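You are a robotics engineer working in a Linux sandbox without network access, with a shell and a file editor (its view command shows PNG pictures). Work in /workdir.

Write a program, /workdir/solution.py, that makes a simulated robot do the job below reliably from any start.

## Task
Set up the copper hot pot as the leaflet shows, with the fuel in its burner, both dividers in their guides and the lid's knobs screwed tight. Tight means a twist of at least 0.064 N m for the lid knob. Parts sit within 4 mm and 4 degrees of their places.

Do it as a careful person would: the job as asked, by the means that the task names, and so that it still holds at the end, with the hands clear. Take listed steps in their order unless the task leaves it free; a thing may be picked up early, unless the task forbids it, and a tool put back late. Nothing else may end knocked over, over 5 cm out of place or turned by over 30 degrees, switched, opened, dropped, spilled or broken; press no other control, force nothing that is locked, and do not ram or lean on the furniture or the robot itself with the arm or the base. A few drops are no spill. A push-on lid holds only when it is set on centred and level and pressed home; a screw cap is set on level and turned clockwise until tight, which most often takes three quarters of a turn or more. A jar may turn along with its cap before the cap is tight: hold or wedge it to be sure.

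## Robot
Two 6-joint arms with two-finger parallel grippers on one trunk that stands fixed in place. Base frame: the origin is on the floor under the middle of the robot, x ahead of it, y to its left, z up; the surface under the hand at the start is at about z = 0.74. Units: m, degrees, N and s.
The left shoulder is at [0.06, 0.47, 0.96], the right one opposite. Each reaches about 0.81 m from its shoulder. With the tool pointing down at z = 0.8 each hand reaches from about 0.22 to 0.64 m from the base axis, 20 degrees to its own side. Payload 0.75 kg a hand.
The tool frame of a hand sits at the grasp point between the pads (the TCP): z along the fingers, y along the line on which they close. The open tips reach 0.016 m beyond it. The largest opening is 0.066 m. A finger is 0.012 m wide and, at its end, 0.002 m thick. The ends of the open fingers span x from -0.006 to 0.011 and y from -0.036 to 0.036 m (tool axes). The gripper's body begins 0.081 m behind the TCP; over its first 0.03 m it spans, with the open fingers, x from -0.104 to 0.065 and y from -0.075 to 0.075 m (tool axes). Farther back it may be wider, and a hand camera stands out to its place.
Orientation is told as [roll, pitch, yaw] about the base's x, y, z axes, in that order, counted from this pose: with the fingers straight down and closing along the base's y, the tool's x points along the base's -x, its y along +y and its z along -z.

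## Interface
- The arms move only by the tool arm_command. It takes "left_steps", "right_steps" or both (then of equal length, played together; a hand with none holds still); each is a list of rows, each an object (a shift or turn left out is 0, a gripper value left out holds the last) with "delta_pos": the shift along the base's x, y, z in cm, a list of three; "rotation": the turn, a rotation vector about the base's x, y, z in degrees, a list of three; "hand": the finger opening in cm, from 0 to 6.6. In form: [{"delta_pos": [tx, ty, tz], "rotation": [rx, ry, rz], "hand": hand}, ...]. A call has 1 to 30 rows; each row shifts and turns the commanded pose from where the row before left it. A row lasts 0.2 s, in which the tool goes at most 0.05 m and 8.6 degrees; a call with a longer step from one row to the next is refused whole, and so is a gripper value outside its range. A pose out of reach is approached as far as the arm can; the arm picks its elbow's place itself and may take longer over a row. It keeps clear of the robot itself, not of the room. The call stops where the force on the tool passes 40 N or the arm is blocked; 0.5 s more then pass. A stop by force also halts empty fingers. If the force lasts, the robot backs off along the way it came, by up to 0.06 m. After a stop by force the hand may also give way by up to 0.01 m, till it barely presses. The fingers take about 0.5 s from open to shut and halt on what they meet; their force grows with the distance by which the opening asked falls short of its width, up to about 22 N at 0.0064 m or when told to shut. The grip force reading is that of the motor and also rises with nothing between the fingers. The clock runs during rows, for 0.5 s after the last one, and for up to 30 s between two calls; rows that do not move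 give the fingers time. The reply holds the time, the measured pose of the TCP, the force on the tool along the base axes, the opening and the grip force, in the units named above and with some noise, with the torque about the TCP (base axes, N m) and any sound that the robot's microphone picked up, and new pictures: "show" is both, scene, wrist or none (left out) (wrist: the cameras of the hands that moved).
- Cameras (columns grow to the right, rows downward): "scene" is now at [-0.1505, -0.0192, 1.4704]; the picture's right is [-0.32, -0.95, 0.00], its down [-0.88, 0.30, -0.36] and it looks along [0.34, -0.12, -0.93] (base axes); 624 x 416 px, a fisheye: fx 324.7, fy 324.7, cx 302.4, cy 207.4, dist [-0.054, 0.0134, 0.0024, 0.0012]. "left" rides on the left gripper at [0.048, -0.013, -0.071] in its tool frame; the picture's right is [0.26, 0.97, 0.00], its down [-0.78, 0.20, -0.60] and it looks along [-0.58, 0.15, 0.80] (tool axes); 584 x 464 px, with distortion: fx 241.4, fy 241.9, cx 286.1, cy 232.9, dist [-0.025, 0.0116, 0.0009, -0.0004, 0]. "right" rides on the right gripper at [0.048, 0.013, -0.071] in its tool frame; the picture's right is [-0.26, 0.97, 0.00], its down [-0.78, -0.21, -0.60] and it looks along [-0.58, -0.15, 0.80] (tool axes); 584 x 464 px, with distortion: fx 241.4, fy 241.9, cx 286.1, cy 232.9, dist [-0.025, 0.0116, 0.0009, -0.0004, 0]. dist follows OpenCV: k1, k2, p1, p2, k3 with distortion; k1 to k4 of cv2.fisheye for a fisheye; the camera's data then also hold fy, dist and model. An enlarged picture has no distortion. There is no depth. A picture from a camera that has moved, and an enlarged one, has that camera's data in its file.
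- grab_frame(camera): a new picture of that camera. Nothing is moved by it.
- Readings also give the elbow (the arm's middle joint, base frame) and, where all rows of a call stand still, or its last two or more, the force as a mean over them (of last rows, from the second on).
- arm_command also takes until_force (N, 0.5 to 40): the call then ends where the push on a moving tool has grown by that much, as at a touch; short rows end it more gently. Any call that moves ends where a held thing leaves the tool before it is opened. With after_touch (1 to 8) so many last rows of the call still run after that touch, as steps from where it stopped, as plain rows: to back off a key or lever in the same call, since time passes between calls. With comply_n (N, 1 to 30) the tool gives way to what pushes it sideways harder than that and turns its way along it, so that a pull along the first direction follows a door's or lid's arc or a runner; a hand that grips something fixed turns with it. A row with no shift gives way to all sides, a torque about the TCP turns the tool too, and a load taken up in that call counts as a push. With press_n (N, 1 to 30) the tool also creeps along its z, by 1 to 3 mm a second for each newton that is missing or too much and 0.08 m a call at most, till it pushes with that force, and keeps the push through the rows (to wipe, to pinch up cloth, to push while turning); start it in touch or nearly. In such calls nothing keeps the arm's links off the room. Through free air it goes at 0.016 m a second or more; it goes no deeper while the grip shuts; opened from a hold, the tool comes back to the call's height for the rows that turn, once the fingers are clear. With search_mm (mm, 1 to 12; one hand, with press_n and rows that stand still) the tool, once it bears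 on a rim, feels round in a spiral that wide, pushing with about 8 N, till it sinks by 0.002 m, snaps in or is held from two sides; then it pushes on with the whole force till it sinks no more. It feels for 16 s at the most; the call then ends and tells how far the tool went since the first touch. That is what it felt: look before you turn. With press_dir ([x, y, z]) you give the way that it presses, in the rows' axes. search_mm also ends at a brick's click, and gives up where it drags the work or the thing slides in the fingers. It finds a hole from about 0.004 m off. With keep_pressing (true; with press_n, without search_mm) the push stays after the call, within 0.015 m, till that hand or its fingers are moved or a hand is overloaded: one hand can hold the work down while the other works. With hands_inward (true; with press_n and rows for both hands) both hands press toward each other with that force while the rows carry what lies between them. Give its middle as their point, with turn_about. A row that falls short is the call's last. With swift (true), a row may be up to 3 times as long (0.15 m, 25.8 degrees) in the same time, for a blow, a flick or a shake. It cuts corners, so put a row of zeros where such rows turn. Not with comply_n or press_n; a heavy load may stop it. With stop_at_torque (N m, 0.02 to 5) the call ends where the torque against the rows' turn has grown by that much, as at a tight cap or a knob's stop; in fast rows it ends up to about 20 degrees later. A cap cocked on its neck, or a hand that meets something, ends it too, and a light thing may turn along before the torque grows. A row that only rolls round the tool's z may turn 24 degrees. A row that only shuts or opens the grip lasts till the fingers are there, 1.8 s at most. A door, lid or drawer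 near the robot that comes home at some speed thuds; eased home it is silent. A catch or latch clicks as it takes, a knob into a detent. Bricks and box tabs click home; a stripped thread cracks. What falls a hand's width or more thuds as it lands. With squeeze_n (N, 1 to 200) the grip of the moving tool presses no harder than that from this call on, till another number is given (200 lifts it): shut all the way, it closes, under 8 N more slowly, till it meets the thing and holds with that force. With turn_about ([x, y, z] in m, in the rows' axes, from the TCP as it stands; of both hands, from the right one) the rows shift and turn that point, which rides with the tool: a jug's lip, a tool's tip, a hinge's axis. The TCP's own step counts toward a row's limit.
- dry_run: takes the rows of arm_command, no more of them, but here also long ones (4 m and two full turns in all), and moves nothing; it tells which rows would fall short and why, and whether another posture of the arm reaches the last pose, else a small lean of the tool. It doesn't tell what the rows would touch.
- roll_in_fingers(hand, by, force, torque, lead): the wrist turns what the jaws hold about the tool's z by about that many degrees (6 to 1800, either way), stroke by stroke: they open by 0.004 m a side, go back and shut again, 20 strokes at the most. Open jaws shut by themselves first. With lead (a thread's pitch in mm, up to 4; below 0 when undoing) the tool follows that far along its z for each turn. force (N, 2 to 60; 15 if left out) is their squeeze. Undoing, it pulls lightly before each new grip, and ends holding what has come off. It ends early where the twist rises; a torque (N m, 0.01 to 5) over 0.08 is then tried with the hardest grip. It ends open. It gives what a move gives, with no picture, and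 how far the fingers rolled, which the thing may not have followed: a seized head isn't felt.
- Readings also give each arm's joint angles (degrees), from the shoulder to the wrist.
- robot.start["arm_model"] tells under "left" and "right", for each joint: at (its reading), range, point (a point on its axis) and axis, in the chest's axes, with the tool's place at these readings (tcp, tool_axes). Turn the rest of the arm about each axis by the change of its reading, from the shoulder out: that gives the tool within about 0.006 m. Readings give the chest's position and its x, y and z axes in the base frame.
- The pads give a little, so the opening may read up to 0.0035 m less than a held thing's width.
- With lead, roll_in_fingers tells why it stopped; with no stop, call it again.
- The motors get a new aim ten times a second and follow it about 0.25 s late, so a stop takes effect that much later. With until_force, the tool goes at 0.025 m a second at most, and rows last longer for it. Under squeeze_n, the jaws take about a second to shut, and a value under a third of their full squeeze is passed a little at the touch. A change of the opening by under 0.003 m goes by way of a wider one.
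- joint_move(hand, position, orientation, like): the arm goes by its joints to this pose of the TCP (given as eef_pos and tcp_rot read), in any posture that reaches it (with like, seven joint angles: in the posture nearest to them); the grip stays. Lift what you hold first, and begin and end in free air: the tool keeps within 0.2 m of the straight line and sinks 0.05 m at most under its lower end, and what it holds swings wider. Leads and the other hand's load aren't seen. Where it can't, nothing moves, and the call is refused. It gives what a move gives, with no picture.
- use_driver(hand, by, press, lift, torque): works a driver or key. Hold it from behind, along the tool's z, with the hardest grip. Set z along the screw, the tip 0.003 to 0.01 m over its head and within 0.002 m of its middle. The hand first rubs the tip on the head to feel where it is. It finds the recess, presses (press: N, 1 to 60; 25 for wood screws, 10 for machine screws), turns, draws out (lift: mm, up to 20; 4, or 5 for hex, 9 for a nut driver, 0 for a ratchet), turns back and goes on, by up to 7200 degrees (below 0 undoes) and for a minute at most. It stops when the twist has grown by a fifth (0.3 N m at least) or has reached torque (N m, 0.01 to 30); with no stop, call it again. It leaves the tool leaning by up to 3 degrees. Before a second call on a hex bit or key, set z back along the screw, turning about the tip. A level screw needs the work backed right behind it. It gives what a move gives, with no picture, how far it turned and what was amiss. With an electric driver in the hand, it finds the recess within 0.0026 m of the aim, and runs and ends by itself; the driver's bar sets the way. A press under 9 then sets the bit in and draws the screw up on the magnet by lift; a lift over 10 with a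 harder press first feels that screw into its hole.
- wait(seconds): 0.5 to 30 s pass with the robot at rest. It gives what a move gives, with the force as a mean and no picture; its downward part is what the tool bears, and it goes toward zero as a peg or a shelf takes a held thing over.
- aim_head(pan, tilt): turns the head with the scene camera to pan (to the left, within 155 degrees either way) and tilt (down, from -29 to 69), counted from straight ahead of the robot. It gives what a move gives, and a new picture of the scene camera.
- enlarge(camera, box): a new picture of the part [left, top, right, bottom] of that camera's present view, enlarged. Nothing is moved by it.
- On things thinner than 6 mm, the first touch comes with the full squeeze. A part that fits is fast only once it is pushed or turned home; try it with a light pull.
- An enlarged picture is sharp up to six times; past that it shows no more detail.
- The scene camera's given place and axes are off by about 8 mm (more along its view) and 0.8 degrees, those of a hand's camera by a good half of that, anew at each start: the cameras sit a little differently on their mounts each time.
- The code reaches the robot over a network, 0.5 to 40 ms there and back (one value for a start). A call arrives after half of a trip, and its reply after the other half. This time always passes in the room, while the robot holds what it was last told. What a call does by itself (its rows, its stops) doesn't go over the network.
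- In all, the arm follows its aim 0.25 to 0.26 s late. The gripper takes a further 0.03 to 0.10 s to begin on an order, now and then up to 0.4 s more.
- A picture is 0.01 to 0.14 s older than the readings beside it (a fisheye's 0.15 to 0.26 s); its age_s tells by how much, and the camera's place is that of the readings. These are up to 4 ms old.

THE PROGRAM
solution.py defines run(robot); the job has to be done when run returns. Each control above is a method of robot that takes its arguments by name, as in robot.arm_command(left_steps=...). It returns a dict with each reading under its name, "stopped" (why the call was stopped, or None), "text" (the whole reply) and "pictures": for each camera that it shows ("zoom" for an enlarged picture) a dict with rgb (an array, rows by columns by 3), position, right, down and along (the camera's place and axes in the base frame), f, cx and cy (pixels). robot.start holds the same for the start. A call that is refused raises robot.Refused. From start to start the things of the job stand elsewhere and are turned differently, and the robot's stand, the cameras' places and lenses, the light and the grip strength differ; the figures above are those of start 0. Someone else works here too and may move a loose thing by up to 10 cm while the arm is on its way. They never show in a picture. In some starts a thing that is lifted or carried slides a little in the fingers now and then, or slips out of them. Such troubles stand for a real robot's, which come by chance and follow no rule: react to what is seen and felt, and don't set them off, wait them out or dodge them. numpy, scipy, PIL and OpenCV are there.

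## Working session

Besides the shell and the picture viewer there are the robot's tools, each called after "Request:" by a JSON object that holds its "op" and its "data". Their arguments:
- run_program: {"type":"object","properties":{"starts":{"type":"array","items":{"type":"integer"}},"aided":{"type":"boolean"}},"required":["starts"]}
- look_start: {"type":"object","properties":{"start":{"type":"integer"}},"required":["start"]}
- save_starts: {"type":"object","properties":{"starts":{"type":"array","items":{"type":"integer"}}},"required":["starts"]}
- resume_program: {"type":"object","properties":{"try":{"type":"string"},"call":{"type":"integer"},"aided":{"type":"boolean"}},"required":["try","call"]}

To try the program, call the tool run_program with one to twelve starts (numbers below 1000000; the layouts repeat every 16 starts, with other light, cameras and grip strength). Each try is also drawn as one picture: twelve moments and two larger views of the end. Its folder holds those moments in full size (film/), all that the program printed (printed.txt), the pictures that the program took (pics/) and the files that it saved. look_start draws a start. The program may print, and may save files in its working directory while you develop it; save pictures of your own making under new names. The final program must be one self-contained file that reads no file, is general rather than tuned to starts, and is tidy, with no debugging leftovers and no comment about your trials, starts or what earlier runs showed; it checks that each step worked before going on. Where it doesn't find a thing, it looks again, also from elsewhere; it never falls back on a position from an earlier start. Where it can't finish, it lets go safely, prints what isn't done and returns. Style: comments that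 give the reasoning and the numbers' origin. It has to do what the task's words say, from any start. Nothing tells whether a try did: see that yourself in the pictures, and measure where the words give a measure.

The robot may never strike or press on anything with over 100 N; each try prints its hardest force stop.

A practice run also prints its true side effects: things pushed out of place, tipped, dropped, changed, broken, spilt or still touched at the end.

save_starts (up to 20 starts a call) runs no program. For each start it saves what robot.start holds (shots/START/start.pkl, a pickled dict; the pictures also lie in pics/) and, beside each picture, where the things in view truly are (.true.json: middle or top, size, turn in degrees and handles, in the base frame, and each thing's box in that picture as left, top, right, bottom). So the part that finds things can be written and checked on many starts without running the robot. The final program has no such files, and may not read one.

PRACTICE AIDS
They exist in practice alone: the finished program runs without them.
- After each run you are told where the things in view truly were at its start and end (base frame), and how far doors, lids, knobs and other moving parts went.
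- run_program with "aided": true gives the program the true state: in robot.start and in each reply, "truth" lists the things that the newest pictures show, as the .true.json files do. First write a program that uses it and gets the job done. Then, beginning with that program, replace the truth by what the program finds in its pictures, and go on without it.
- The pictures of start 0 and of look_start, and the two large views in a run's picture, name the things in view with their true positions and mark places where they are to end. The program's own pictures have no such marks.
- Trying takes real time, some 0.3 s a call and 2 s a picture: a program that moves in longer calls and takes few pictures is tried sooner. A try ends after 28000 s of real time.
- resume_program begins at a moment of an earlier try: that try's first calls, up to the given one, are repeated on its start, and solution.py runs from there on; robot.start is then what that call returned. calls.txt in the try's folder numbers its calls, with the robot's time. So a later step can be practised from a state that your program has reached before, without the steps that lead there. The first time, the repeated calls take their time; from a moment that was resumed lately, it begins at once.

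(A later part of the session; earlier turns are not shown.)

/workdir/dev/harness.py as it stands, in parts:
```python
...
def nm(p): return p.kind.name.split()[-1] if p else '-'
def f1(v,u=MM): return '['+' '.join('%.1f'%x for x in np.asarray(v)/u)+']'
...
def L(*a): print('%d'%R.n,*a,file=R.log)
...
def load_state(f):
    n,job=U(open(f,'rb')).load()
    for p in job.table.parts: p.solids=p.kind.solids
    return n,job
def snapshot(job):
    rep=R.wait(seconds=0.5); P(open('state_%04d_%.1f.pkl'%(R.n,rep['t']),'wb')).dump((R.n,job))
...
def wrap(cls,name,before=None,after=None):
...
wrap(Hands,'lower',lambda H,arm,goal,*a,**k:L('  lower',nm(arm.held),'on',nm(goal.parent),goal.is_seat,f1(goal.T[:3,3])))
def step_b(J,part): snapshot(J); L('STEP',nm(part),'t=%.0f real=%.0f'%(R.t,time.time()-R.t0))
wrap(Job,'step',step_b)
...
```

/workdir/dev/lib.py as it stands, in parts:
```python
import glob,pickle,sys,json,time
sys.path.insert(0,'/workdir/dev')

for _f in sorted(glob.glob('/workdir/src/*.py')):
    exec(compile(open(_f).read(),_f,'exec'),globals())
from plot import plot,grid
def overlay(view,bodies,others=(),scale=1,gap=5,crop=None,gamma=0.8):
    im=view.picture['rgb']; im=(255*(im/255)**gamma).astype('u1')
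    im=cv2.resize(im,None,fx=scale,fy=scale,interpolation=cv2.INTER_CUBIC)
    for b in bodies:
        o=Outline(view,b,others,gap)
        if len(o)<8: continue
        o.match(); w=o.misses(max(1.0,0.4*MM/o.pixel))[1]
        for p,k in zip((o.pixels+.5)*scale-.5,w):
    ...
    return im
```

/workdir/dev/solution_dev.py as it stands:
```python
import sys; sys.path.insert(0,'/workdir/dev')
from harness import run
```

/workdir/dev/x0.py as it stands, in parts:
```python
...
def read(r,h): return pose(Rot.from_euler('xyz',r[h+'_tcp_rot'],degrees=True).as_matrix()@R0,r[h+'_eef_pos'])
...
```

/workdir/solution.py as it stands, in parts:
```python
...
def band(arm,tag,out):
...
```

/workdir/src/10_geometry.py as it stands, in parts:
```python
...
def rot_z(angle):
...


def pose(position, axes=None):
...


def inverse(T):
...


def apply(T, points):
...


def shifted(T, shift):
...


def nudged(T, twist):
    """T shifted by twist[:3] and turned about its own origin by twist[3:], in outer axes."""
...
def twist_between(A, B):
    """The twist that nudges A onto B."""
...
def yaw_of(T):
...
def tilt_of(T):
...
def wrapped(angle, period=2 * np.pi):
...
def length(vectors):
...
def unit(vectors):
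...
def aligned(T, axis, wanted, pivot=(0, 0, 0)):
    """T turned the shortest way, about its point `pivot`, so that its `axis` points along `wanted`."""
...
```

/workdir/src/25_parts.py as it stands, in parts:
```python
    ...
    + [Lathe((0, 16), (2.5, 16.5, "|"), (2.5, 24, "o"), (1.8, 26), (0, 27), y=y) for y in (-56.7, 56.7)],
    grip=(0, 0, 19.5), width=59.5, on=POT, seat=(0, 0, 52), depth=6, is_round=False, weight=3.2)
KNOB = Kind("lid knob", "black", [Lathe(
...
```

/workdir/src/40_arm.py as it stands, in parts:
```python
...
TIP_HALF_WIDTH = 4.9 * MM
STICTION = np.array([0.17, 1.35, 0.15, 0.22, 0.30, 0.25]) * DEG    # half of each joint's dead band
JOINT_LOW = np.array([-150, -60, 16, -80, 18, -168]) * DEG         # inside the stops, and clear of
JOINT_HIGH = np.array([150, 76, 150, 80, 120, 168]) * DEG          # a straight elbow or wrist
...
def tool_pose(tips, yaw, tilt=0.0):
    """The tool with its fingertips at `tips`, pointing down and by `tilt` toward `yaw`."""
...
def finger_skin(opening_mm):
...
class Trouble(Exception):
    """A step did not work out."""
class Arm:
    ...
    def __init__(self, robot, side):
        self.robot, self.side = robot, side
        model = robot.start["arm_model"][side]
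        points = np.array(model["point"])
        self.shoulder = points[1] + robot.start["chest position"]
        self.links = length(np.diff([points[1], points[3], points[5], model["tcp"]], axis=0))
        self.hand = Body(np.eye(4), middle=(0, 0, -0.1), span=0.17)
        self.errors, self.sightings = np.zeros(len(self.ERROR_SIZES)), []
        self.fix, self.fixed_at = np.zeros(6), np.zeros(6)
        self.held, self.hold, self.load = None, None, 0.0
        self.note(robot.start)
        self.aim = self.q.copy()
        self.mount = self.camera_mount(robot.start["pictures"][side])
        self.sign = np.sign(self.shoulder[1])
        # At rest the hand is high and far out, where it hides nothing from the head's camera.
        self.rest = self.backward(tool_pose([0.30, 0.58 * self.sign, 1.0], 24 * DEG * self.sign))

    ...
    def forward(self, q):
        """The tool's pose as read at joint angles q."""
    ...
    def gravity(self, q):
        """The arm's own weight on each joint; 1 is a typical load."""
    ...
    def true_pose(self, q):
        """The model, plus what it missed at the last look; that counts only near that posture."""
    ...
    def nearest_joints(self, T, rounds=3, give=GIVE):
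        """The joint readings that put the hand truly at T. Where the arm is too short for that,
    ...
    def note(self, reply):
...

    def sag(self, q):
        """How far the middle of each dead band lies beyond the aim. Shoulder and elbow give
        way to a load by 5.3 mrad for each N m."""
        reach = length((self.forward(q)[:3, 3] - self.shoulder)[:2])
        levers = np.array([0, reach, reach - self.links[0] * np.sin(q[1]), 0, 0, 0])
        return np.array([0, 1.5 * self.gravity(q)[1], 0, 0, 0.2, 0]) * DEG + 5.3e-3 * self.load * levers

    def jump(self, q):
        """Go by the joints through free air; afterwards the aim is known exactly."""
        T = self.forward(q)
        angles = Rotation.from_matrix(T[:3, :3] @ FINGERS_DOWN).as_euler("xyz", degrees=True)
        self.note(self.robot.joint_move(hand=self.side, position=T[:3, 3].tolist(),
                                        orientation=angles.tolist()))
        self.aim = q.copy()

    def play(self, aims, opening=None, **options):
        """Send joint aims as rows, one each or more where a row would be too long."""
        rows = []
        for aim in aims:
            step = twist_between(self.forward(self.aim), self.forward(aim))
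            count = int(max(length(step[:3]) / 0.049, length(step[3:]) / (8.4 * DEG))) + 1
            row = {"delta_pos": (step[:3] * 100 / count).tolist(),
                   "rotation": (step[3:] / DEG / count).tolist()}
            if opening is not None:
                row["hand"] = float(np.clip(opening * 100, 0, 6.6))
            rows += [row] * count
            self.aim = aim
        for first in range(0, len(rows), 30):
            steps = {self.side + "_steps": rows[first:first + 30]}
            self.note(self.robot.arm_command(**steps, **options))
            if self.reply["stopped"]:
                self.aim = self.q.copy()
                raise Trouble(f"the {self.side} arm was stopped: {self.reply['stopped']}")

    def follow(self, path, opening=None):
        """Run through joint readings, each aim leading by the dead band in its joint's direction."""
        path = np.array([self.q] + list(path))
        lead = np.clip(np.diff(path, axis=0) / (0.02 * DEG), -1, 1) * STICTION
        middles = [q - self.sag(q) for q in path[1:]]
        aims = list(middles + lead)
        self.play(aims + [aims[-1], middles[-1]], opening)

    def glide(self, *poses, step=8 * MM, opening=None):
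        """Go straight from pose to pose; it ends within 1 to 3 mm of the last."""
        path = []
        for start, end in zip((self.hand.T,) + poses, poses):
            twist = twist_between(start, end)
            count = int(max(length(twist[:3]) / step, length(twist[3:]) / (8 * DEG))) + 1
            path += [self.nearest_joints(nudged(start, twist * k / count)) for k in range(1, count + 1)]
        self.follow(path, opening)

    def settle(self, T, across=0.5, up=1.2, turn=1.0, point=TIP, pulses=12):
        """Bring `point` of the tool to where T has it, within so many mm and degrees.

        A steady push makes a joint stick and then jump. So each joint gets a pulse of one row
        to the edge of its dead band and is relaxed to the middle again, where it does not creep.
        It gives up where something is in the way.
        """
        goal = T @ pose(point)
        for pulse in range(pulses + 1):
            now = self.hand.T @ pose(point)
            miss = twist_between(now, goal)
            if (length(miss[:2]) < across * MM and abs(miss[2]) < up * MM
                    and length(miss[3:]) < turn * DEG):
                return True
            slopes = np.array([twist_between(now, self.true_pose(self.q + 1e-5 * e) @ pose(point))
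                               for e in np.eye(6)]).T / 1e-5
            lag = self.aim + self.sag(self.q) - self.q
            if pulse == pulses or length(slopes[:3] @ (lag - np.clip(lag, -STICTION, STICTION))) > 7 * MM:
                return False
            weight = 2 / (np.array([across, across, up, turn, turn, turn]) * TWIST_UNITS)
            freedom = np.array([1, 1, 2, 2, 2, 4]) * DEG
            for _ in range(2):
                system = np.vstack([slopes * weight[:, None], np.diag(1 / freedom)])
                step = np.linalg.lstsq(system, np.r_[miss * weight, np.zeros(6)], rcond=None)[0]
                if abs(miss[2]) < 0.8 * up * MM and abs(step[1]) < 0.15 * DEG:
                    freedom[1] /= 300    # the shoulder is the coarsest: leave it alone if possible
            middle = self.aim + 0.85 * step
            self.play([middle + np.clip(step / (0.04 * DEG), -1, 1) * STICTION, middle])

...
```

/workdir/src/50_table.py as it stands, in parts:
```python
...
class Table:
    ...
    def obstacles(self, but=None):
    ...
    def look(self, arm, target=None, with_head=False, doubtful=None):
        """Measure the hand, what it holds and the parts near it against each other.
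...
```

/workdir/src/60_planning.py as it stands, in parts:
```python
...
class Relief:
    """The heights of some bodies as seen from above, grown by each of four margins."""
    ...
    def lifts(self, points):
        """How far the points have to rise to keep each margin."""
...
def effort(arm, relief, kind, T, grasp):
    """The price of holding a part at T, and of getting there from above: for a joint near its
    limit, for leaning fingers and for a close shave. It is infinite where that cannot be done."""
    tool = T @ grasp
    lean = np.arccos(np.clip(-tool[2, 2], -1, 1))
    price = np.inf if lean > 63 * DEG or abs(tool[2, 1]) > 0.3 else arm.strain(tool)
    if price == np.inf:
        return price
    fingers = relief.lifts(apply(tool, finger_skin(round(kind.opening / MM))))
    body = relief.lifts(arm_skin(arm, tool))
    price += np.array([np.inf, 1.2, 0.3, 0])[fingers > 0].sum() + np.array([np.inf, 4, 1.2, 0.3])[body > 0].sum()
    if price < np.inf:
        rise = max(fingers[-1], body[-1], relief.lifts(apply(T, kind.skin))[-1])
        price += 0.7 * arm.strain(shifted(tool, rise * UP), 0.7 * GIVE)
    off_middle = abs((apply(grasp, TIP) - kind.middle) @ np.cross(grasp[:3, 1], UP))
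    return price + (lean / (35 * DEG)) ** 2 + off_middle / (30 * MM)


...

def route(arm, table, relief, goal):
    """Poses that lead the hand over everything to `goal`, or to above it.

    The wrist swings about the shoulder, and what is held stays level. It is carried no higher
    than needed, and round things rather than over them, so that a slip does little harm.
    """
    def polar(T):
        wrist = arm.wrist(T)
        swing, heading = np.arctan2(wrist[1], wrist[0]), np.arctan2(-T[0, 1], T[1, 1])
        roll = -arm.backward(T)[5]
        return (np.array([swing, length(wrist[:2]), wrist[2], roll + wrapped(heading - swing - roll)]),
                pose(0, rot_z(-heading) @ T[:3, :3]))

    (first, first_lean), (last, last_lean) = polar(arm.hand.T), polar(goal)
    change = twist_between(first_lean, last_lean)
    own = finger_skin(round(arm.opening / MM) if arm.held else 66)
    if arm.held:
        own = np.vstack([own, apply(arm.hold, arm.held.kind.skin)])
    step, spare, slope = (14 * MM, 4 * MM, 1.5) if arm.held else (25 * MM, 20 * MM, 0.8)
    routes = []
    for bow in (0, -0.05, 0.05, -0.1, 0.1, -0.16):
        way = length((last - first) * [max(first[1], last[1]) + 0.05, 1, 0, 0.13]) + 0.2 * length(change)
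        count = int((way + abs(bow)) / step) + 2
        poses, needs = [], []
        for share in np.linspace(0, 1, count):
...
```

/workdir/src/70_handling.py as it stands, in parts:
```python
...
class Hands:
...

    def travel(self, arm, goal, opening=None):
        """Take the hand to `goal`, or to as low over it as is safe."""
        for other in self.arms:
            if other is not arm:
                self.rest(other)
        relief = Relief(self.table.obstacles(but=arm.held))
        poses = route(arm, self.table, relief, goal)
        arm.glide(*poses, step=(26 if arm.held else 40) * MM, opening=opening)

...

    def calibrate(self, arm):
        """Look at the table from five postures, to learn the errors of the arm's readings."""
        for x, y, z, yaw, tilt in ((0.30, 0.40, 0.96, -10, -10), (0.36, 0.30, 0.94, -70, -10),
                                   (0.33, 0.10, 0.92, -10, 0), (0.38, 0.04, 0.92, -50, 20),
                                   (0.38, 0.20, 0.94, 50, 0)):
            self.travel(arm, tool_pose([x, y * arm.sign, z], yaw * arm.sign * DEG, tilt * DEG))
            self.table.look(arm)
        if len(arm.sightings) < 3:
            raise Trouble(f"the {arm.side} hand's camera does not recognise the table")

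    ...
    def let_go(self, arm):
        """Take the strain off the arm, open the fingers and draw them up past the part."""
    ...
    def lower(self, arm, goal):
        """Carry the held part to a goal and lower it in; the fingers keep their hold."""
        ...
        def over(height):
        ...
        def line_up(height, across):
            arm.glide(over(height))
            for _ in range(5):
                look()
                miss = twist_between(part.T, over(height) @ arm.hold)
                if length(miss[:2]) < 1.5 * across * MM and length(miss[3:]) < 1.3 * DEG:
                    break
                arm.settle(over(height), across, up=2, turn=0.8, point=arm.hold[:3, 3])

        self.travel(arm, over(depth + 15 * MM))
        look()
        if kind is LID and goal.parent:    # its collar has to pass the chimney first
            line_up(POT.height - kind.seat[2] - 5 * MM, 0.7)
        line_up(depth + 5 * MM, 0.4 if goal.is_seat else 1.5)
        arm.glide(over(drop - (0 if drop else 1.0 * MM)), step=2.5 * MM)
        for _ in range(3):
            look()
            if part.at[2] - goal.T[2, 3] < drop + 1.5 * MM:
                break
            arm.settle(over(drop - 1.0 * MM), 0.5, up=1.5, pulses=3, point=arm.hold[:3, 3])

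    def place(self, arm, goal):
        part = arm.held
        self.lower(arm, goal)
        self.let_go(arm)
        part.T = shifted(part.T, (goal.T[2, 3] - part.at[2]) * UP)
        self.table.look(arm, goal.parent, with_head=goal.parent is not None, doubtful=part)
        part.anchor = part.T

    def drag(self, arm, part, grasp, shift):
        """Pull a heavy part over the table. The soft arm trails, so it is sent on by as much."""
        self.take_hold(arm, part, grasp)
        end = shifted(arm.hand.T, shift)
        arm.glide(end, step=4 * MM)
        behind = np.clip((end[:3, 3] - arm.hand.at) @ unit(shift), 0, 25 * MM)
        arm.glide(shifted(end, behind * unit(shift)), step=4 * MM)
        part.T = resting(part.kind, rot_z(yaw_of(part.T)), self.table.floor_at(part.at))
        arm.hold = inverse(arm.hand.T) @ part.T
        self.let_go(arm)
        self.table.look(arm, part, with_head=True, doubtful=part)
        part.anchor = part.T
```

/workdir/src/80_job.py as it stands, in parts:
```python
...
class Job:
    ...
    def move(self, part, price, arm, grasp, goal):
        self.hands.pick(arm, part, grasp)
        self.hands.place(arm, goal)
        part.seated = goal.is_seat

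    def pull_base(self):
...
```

View /workdir/pics/m.png

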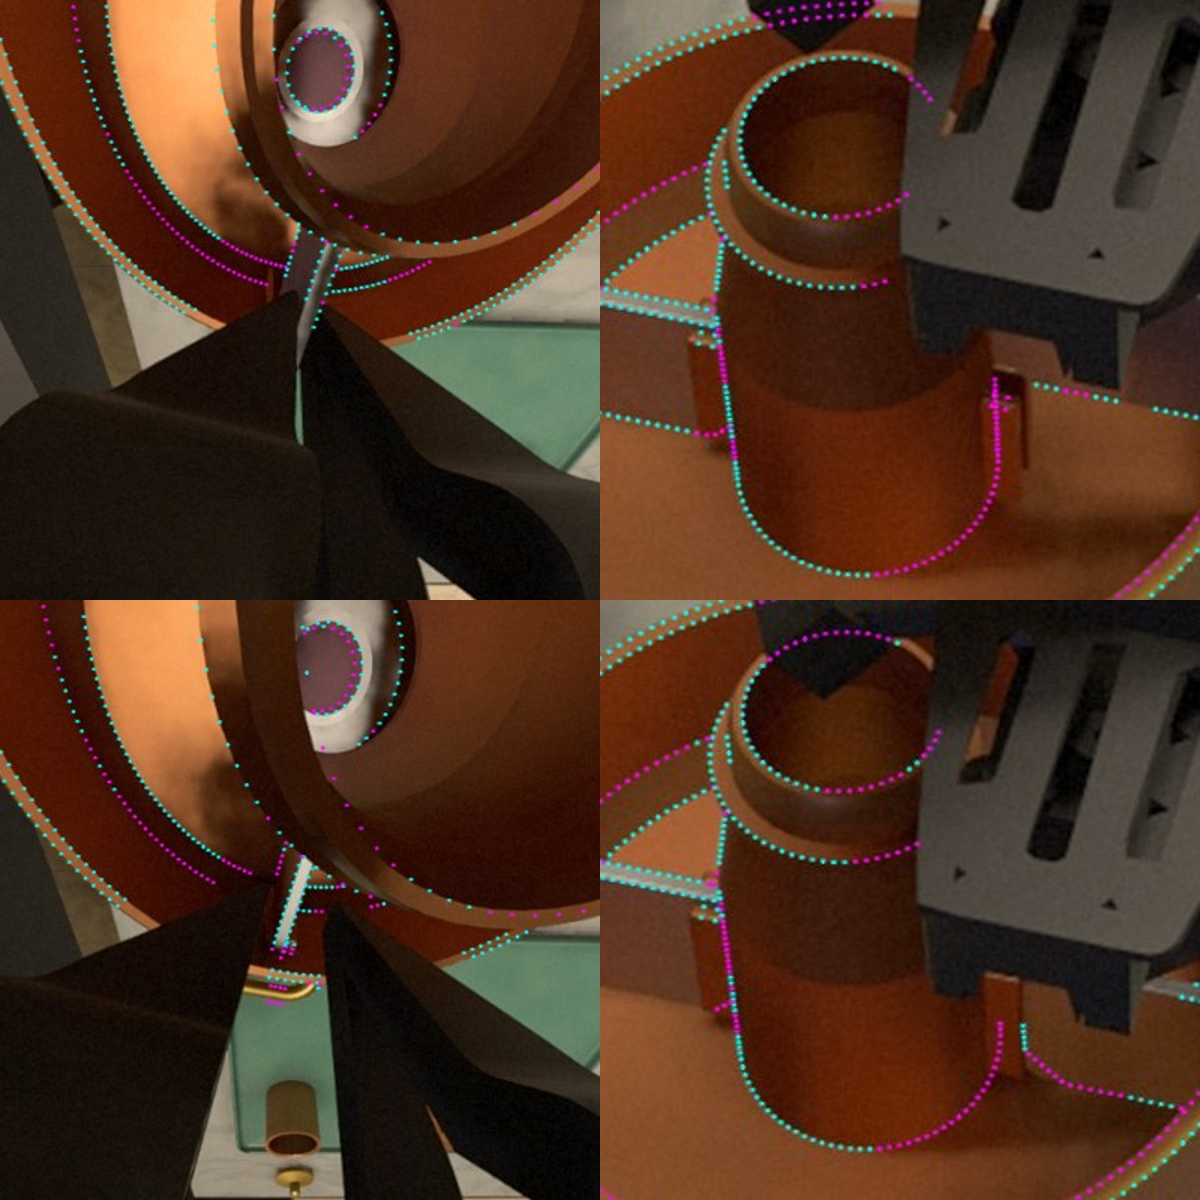

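```bash
cd /workdir; python3 - <<'EOF'
def sub(p,*pairs):
    s=open(p).read()
    for a,b in zip(pairs[::2],pairs[1::2]):
        assert a in s,(p,a); s=s.replace(a,b)
    open(p,'w').write(s)
open('/workdir/dev/ed.py','w').write('''import glob
def path(n): return glob.glob('/workdir/src/%s_*.py'%n)[0] if isinstance(n,int) else n
def sub(n,*pairs):
    p=path(n); s=open(p).read()
    for a,b in zip(pairs[::2],pairs[1::2]):
        assert a in s,(p,a); s=s.replace(a,b)
    open(p,'w').write(s)
def between(n,a,b,text):
    p=path(n); s=open(p).read(); i=s.index(a); j=s.index(b,i) if b else len(s); open(p,'w').write(s[:i]+text+s[j:])
''')
import sys; sys.path.insert(0,'/workdir/dev'); from ed import *
sub(40,"STICTION = np.array([0.17, 1.35, 0.15, 0.22, 0.30, 0.25]) * DEG    # half of each joint's dead band\n","",
 "self.aim = self.q.copy()\n        self.mount","self.aim, self.bias = self.q.copy(), np.zeros(6)\n        self.mount")
between(40,"    def sag(","    def jump(",'''    def sag(self, q):
        """How far the middle of each joint's dead band lies beyond its aim. The shoulder gives way
        to the arm's weight by 1.75 degrees, and to a load by 0.29 more for each N m."""
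        reach = length((self.forward(q)[:3, 3] - self.shoulder)[:2])
        shoulder = 1.75 * self.gravity(q)[1] + 0.29 * self.load * reach
        return np.array([0, shoulder, 0.03 * self.load, 0, 0.2, 0]) * DEG + self.bias

    def stiction(self, q):
        """Half the width of each joint's dead band."""
        return np.array([0.15, 0.35 + 0.9 * self.gravity(q)[1] + 0.03 * self.load, 0.3, 0.2, 0.22, 0.22]) * DEG

''')
between(40,"    def play(","    def settle(",'''    def play(self, aims, opening=None, **options):
        """Send joint aims as rows, one each or more where a row would be too long.
        The fingers move in the last two."""
        rows = []
        for aim in aims:
            step = twist_between(self.forward(self.aim), self.forward(aim))
            count = int(max(length(step[:3]) / 0.049, length(step[3:]) / (8.4 * DEG))) + 1
            rows += [{"delta_pos": (step[:3] * 100 / count).tolist(), "rotation": (step[3:] / DEG / count).tolist()}
                     for _ in range(count)]
            self.aim = aim
        for row in rows[-2:] if opening is not None else ():
            row["hand"] = float(np.clip(opening * 100, 0, 6.6))
        for first in range(0, len(rows), 30):
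            steps = {self.side + "_steps": rows[first:first + 30]}
            self.note(self.robot.arm_command(**steps, **options))
            if self.reply["stopped"]:
                self.aim = self.q.copy()
                raise Trouble(f"the {self.side} arm was {self.reply['stopped']}")

    def glide(self, *poses, step=8 * MM, opening=None, touching=False):
        """Go straight from pose to pose; it ends within 1 to 3 mm of the last.

        Each joint's aim leads it by its dead band, and is then relaxed to the band's middle.
        What is missed in free air is allowed for from then on.
        """
        path = [self.q]
        for start, end in zip((self.hand.T,) + poses, poses):
            twist = twist_between(start, end)
            count = int(max(length(twist[:3]) / step, length(twist[3:]) / (8 * DEG))) + 1
            path += [self.nearest_joints(nudged(start, twist * k / count)) for k in range(1, count + 1)]
        aims = [q - self.sag(q) + np.clip((q - before) / (0.02 * DEG), -1, 1) * self.stiction(q)
                for before, q in zip(path, path[1:])]
        self.play(aims + [aims[-1], path[-1] - self.sag(path[-1])], opening)
        if not touching:
            self.bias = np.clip(self.bias + np.clip(0.5 * (self.q - path[-1]), -0.4 * DEG, 0.4 * DEG), -1.5 * DEG, 1.5 * DEG)

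''')
sub(40,'''            if pulse == pulses or length(slopes[:3] @ (lag - np.clip(lag, -STICTION, STICTION))) > 7 * MM:''',
'''            if pulse == pulses or length(slopes[:3] @ (lag - np.clip(lag, -1.5 * band, 1.5 * band))) > 7 * MM:''',
"        goal = T @ pose(point)\n","        goal, band = T @ pose(point), self.stiction(self.q)\n",
"-1, 1) * STICTION, middle]","-1, 1) * band, middle]")
sub(25,"weight=3.2","weight=2.3")
sub(60,'''    if price < np.inf:
''','''    if price < np.inf:
        price += 2.5 * (relief.lifts(apply(tool, np.linspace(TIP, arm.mount[:3, 3], 12)[2:]))[0] > 0)
''',"for leaning fingers and for a close shave. It is infinite where that cannot be done.","for leaning fingers, a close shave or a blocked view. It is infinite where it cannot be done.",
"def route(arm, table, relief, goal):","def route(arm, table, goal, opening):",
"    own = finger_skin(round(arm.opening / MM) if arm.held else 66)\n","    relief, own = Relief(table.obstacles(but=arm.held)), finger_skin(round(opening / MM))\n")
between(70,"    def travel(","    def calibrate(",'''    def go(self, arm, goal, opening=None):
        """Take the hand to `goal`, or to as low over it as is safe, and set the fingers there."""
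        poses = route(arm, self.table, goal, max(arm.opening, opening or 0))
        arm.glide(*poses, step=(26 if arm.held else 40) * MM, opening=opening)

    def rest(self, but=None):
        for arm in self.arms:
            if arm is not but and np.abs(arm.q - arm.rest).max() > 8 * DEG:
                self.go(arm, arm.true_pose(arm.rest))

    def travel(self, arm, goal, opening=None):
        self.rest(but=arm)
        self.go(arm, goal, opening)

''')
between(70,"    def place(","    def drag(",'''    def inspect(self, arm, part):
        """Measure a part from its side with the hand's camera, and from the front with the head's."""
        side = np.array([-0.02, (0.09 + 0.7 * part.kind.radius) * arm.sign, 0.03])
        self.travel(arm, tool_pose(part.centre + side, -80 * DEG * arm.sign, 5 * DEG), WIDE_OPEN)
        self.table.look(arm, part, with_head=True, doubtful=part)
        part.anchor = part.T

    def place(self, arm, goal):
        part = arm.held
        self.lower(arm, goal)
        self.let_go(arm)
        part.T = shifted(aligned(part.T, UP, UP), (goal.T[2, 3] - part.at[2]) * UP)
        self.inspect(arm, part)

''')
sub(70,'''        self.table.look(arm, part, with_head=True, doubtful=part)
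        part.anchor = part.T
''','''        self.table.look(arm, part, with_head=True, doubtful=part)
        part.anchor = part.T
''',
'''        self.let_go(arm)
        self.table.look(arm, part, with_head=True, doubtful=part)
        part.anchor = part.T
''','''        self.let_go(arm)
        self.inspect(arm, part)
''',
'''        arm.glide(end, step=4 * MM)
        behind = np.clip((end[:3, 3] - arm.hand.at) @ unit(shift), 0, 25 * MM)
        arm.glide(shifted(end, behind * unit(shift)), step=4 * MM)
''','''        lead = 0.0
        for _ in range(4):
            arm.glide(shifted(end, min(lead, 25 * MM) * unit(shift)), step=4 * MM, touching=True)
            behind = (end[:3, 3] - arm.hand.at) @ unit(shift)
            if behind < 3 * MM:
                break
            lead += 0.7 * behind
''',
"line_up(POT.height - kind.seat[2] - 5 * MM, 0.7)","line_up(47 * MM, 0.6)\n            line_up(33 * MM, 0.8)",
"# its collar has to pass the chimney first","# its collar passes the chimney's bead from 42 to 23 mm up",
"0.4 if goal.is_seat","0.5 if goal.is_seat",
"step=2.5 * MM)","step=2.5 * MM, touching=True)",
"arm.glide(over(height))","arm.glide(over(height), step=5 * MM)")
sub(80,'''        part.seated = goal.is_seat
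''','''        if goal.is_seat:
            self.confirm(part, goal.T)

    def confirm(self, part, seat):
        """A part that has caught on a rim stands 6 mm or more too high on one side."""
        off = inverse(seat) @ part.T
        high = off[2, 3] + part.kind.radius * tilt_of(off)
        turned = 0 if part.kind.is_round or part.kind is POT else abs(wrapped(yaw_of(off), np.pi))
        part.seated = bool(length(off[:2, 3]) < 3.5 * MM and high < 3.5 * MM and turned < 2.5 * DEG)
        if not part.seated:
            raise Trouble(f"the {part.kind.name} does not sit right")
        level = seat @ pose(off[:3, 3] * [1, 1, 0], rot_z(yaw_of(off)))
        part.T = part.anchor = aligned(level, UP, UP)
''')
sub('/workdir/dev/harness.py',"def step_b(","""wrap(Job,'confirm',lambda J,part,seat:L('  confirm',nm(part),f1((inverse(seat)@part.T)[:3,3]),'tilt %.1f yaw %.1f'%(tilt_of(inverse(seat)@part.T)/DEG,wrapped(yaw_of(inverse(seat)@part.T),np.pi)/DEG)))
def step_b(""","    return n,job\n","    for a in job.arms: a.__dict__.setdefault('bias',np.zeros(6))\n    return n,job\n")
EOF
cp dev/solution_dev.py solution.py
```

```text
(no output)
```

Request:
{"op": "run_program", "data": {"starts": [0,5,2], "aided": true}}

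```text
start 0: the program ran to its end; ended at 410 s after 255 calls; force stops 0; side effects: none; picture: runs/019_start0/film.png
truly, at the start (base frame, m): hot pot base middle [0.374, 0.026, 0.747], turned -11.0 degrees; burner cup middle [0.306, -0.128, 0.759], turned -90.0 degrees; fuel tablet middle [0.292, -0.196, 0.755], turned -70.0 degrees; flame ring middle [0.378, -0.147, 0.756], turned -2.0 degrees; pot stand middle [0.316, 0.381, 0.778], turned -1.0 degrees; copper pot middle [0.493, 0.29, 0.804], turned -90.0 degrees; broth divider middle [0.292, 0.211, 0.765], turned -90.0 degrees; broth divider middle [0.348, 0.211, 0.765], turned -90.0 degrees; copper lid middle [0.494, -0.295, 0.76], turned -90.0 degrees; chimney pipe middle [0.316, -0.282, 0.77], turned -90.0 degrees; chimney cap middle [0.33, -0.477, 0.754], turned 174.0 degrees; lid knob middle [0.536, -0.008, 0.753], turned -102.0 degrees; lid knob middle [0.633, -0.305, 0.753], turned 144.0 degrees; burner tray middle [0.426, -0.24, 0.746], turned -90.0 degrees; pot tray middle [0.421, 0.291, 0.748], turned -90.0 degrees; hot pot leaflet middle [0.721, 0.031, 0.873], turned -94.0 degrees
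truly, at the end (base frame, m): hot pot base middle [0.32, 0.055, 0.747], turned -11.0 degrees; pot stand middle [0.319, 0.054, 0.779], turned 65.0 degrees; copper pot middle [0.319, 0.054, 0.868], turned -102.0 degrees; broth divider middle [0.292, 0.211, 0.765], turned -90.0 degrees; broth divider middle [0.348, 0.211, 0.765], turned -90.0 degrees; copper lid middle [0.494, -0.295, 0.76], turned -90.0 degrees; chimney pipe middle [0.316, -0.282, 0.77], turned -90.0 degrees; chimney cap middle [0.33, -0.477, 0.754], turned 174.0 degrees; lid knob middle [0.536, -0.008, 0.753], turned -102.0 degrees; lid knob middle [0.633, -0.305, 0.753], turned 144.0 degrees; pot tray middle [0.421, 0.291, 0.748], turned -90.0 degrees
 ~~~~~~~~~~~~^^^^^^^^^^^^^^
  File "/workdir/dev/harness.py", line 44, in g
    try: out=f(self,*a,**k); return out
             ~^^^^^^^^^^^^^
  File "/workdir/src/80_job.py", line 129, in confirm
    raise Trouble(f"the {part.kind.name} does not sit right")
lib.Trouble: the pot does not sit right

calls 255 real 848 s

start 5: the program ran to its end; ended at 516 s after 351 calls; force stops 0; side effects: none; picture: runs/019_start5/film.png
truly, at the start (base frame, m): hot pot base middle [0.48, 0.106, 0.747], turned -77.0 degrees; burner cup middle [0.318, 0.044, 0.754], turned -22.0 degrees; fuel tablet middle [0.526, -0.1, 0.755], turned 140.0 degrees; flame ring middle [0.386, -0.089, 0.756], turned 88.0 degrees; pot stand middle [0.353, 0.487, 0.778], turned 136.0 degrees; copper pot middle [0.527, 0.391, 0.804], turned -94.0 degrees; broth divider middle [0.321, 0.326, 0.765], turned -94.0 degrees; broth divider middle [0.377, 0.322, 0.765], turned -94.0 degrees; copper lid middle [0.544, -0.245, 0.76], turned -90.0 degrees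; chimney pipe middle [0.366, -0.232, 0.77], turned -90.0 degrees; chimney cap middle [0.425, -0.426, 0.754], turned -57.0 degrees; lid knob middle [0.588, -0.133, 0.758], turned -163.0 degrees; lid knob middle [0.431, -0.201, 0.758], turned -63.0 degrees; burner tray middle [0.476, -0.19, 0.746], turned -90.0 degrees; pot tray middle [0.455, 0.397, 0.748], turned -94.0 degrees
truly, at the end (base frame, m): hot pot base middle [0.337, 0.055, 0.747], turned -78.0 degrees; pot stand middle [0.337, 0.055, 0.779], turned -174.0 degrees; copper pot middle [0.337, 0.054, 0.864], turned -101.0 degrees; broth divider middle [0.321, 0.326, 0.765], turned -94.0 degrees; broth divider middle [0.356, 0.1, 0.837], turned -100.0 degrees; copper lid middle [0.544, -0.245, 0.76], turned -90.0 degrees; chimney pipe middle [0.366, -0.232, 0.77], turned -90.0 degrees; chimney cap middle [0.425, -0.426, 0.754], turned -57.0 degrees; lid knob middle [0.588, -0.133, 0.758], turned -163.0 degrees; lid knob middle [0.431, -0.201, 0.758], turned -63.0 degrees; pot tray middle [0.455, 0.397, 0.748], turned -94.0 degrees; burner tray middle [0.476, -0.19, 0.746], turned -90.0 degrees
~~~~~~~~~^^^^^^^^^^^^^^
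  File "/workdir/dev/harness.py", line 44, in g
    try: out=f(self,*a,**k); return out
             ~^^^^^^^^^^^^^
  File "/workdir/src/80_job.py", line 129, in confirm
    raise Trouble(f"the {part.kind.name} does not sit right")
lib.Trouble: the divider does not sit right

calls 351 real 1059 s

start 2: the program ran to its end; ended at 580 s after 370 calls; force stops 0; side effects: hp divider1 is still touched; picture: runs/019_start2/film.png
truly, at the start (base frame, m): hot pot base middle [0.426, 0.068, 0.747], turned -89.0 degrees; burner cup middle [0.556, 0.057, 0.754], turned -108.0 degrees; fuel tablet middle [0.372, -0.162, 0.755], turned 127.0 degrees; flame ring middle [0.438, -0.08, 0.756], turned -176.0 degrees; pot stand middle [0.313, 0.413, 0.778], turned -94.0 degrees; copper pot middle [0.478, 0.419, 0.804], turned -91.0 degrees; broth divider middle [0.27, 0.268, 0.765], turned -90.0 degrees; broth divider middle [0.326, 0.268, 0.765], turned -90.0 degrees; copper lid middle [0.494, -0.245, 0.76], turned -90.0 degrees; chimney pipe middle [0.471, -0.431, 0.765], turned -15.0 degrees; chimney cap middle [0.338, -0.249, 0.759], turned 47.0 degrees; lid knob middle [0.28, 0.151, 0.753], turned -33.0 degrees; lid knob middle [0.472, -0.359, 0.753], turned -52.0 degrees; burner tray middle [0.426, -0.19, 0.746], turned -90.0 degrees; pot tray middle [0.398, 0.348, 0.748], turned -90.0 degrees
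truly, at the end (base frame, m): hot pot base middle [0.341, 0.06, 0.747], turned -91.0 degrees; burner cup middle [0.342, 0.06, 0.76], turned -174.0 degrees; flame ring middle [0.342, 0.06, 0.778], turned -126.0 degrees; pot stand middle [0.342, 0.06, 0.779], turned -133.0 degrees; copper pot middle [0.342, 0.06, 0.864], turned -101.0 degrees; broth divider middle [0.275, 0.269, 0.785], turned -89.0 degrees; broth divider middle [0.351, 0.11, 0.837], turned -100.0 degrees; copper lid middle [0.494, -0.245, 0.76], turned -90.0 degrees; chimney pipe middle [0.471, -0.431, 0.765], turned -15.0 degrees; chimney cap middle [0.338, -0.249, 0.759], turned 47.0 degrees; lid knob middle [0.445, 0.231, 0.758], turned -33.0 degrees; lid knob middle [0.472, -0.359, 0.753], turned -52.0 degrees; pot tray middle [0.404, 0.349, 0.748], turned -89.0 degrees
 File "/workdir/dev/harness.py", line 44, in g
    try: out=f(self,*a,**k); return out
             ~^^^^^^^^^^^^^
  File "/workdir/src/70_handling.py", line 98, in lower
    raise Trouble(f"the {kind.name} cannot be set down as it is held")
lib.Trouble: the divider cannot be set down as it is held

calls 370 real 1250 s
```

```bash
cd /workdir; wc -l src/*.py dev/*.py; ls runs | tail -20
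```

```text
    87 src/10_geometry.py
   160 src/20_solids.py
   120 src/25_parts.py
   203 src/30_vision.py
   143 src/35_finding.py
   295 src/40_arm.py
   265 src/50_table.py
   120 src/60_planning.py
   158 src/70_handling.py
   196 src/80_job.py
    29 dev/an1.py
    13 dev/an2.py
    55 dev/ba.py
    26 dev/backproj.py
    20 dev/colstat.py
     9 dev/ed.py
    54 dev/exp011.py
    61 dev/fing.py
    31 dev/guess.py
    96 dev/harness.py
    25 dev/hough.py
    16 dev/hough2.py
    32 dev/kinfit.py
    44 dev/layouts.py
    16 dev/lib.py
    27 dev/plot.py
    50 dev/shapes.py
    12 dev/show.py
     2 dev/solution_dev.py
    15 dev/sv.py
    15 dev/t_div.py
    17 dev/t_find.py
    17 dev/t_plan.py
    21 dev/t_survey.py
    13 dev/tr.py
    56 dev/x0.py
  2519 total
010_start5
011_start5
012_start5
013_start5
014_start5
015_start19
015_start22
015_start24
015_start26
015_start27
015_start28
015_start29
015_start30
016_start0
016_start5
017_start0
018_start0
019_start0
019_start2
019_start5
```

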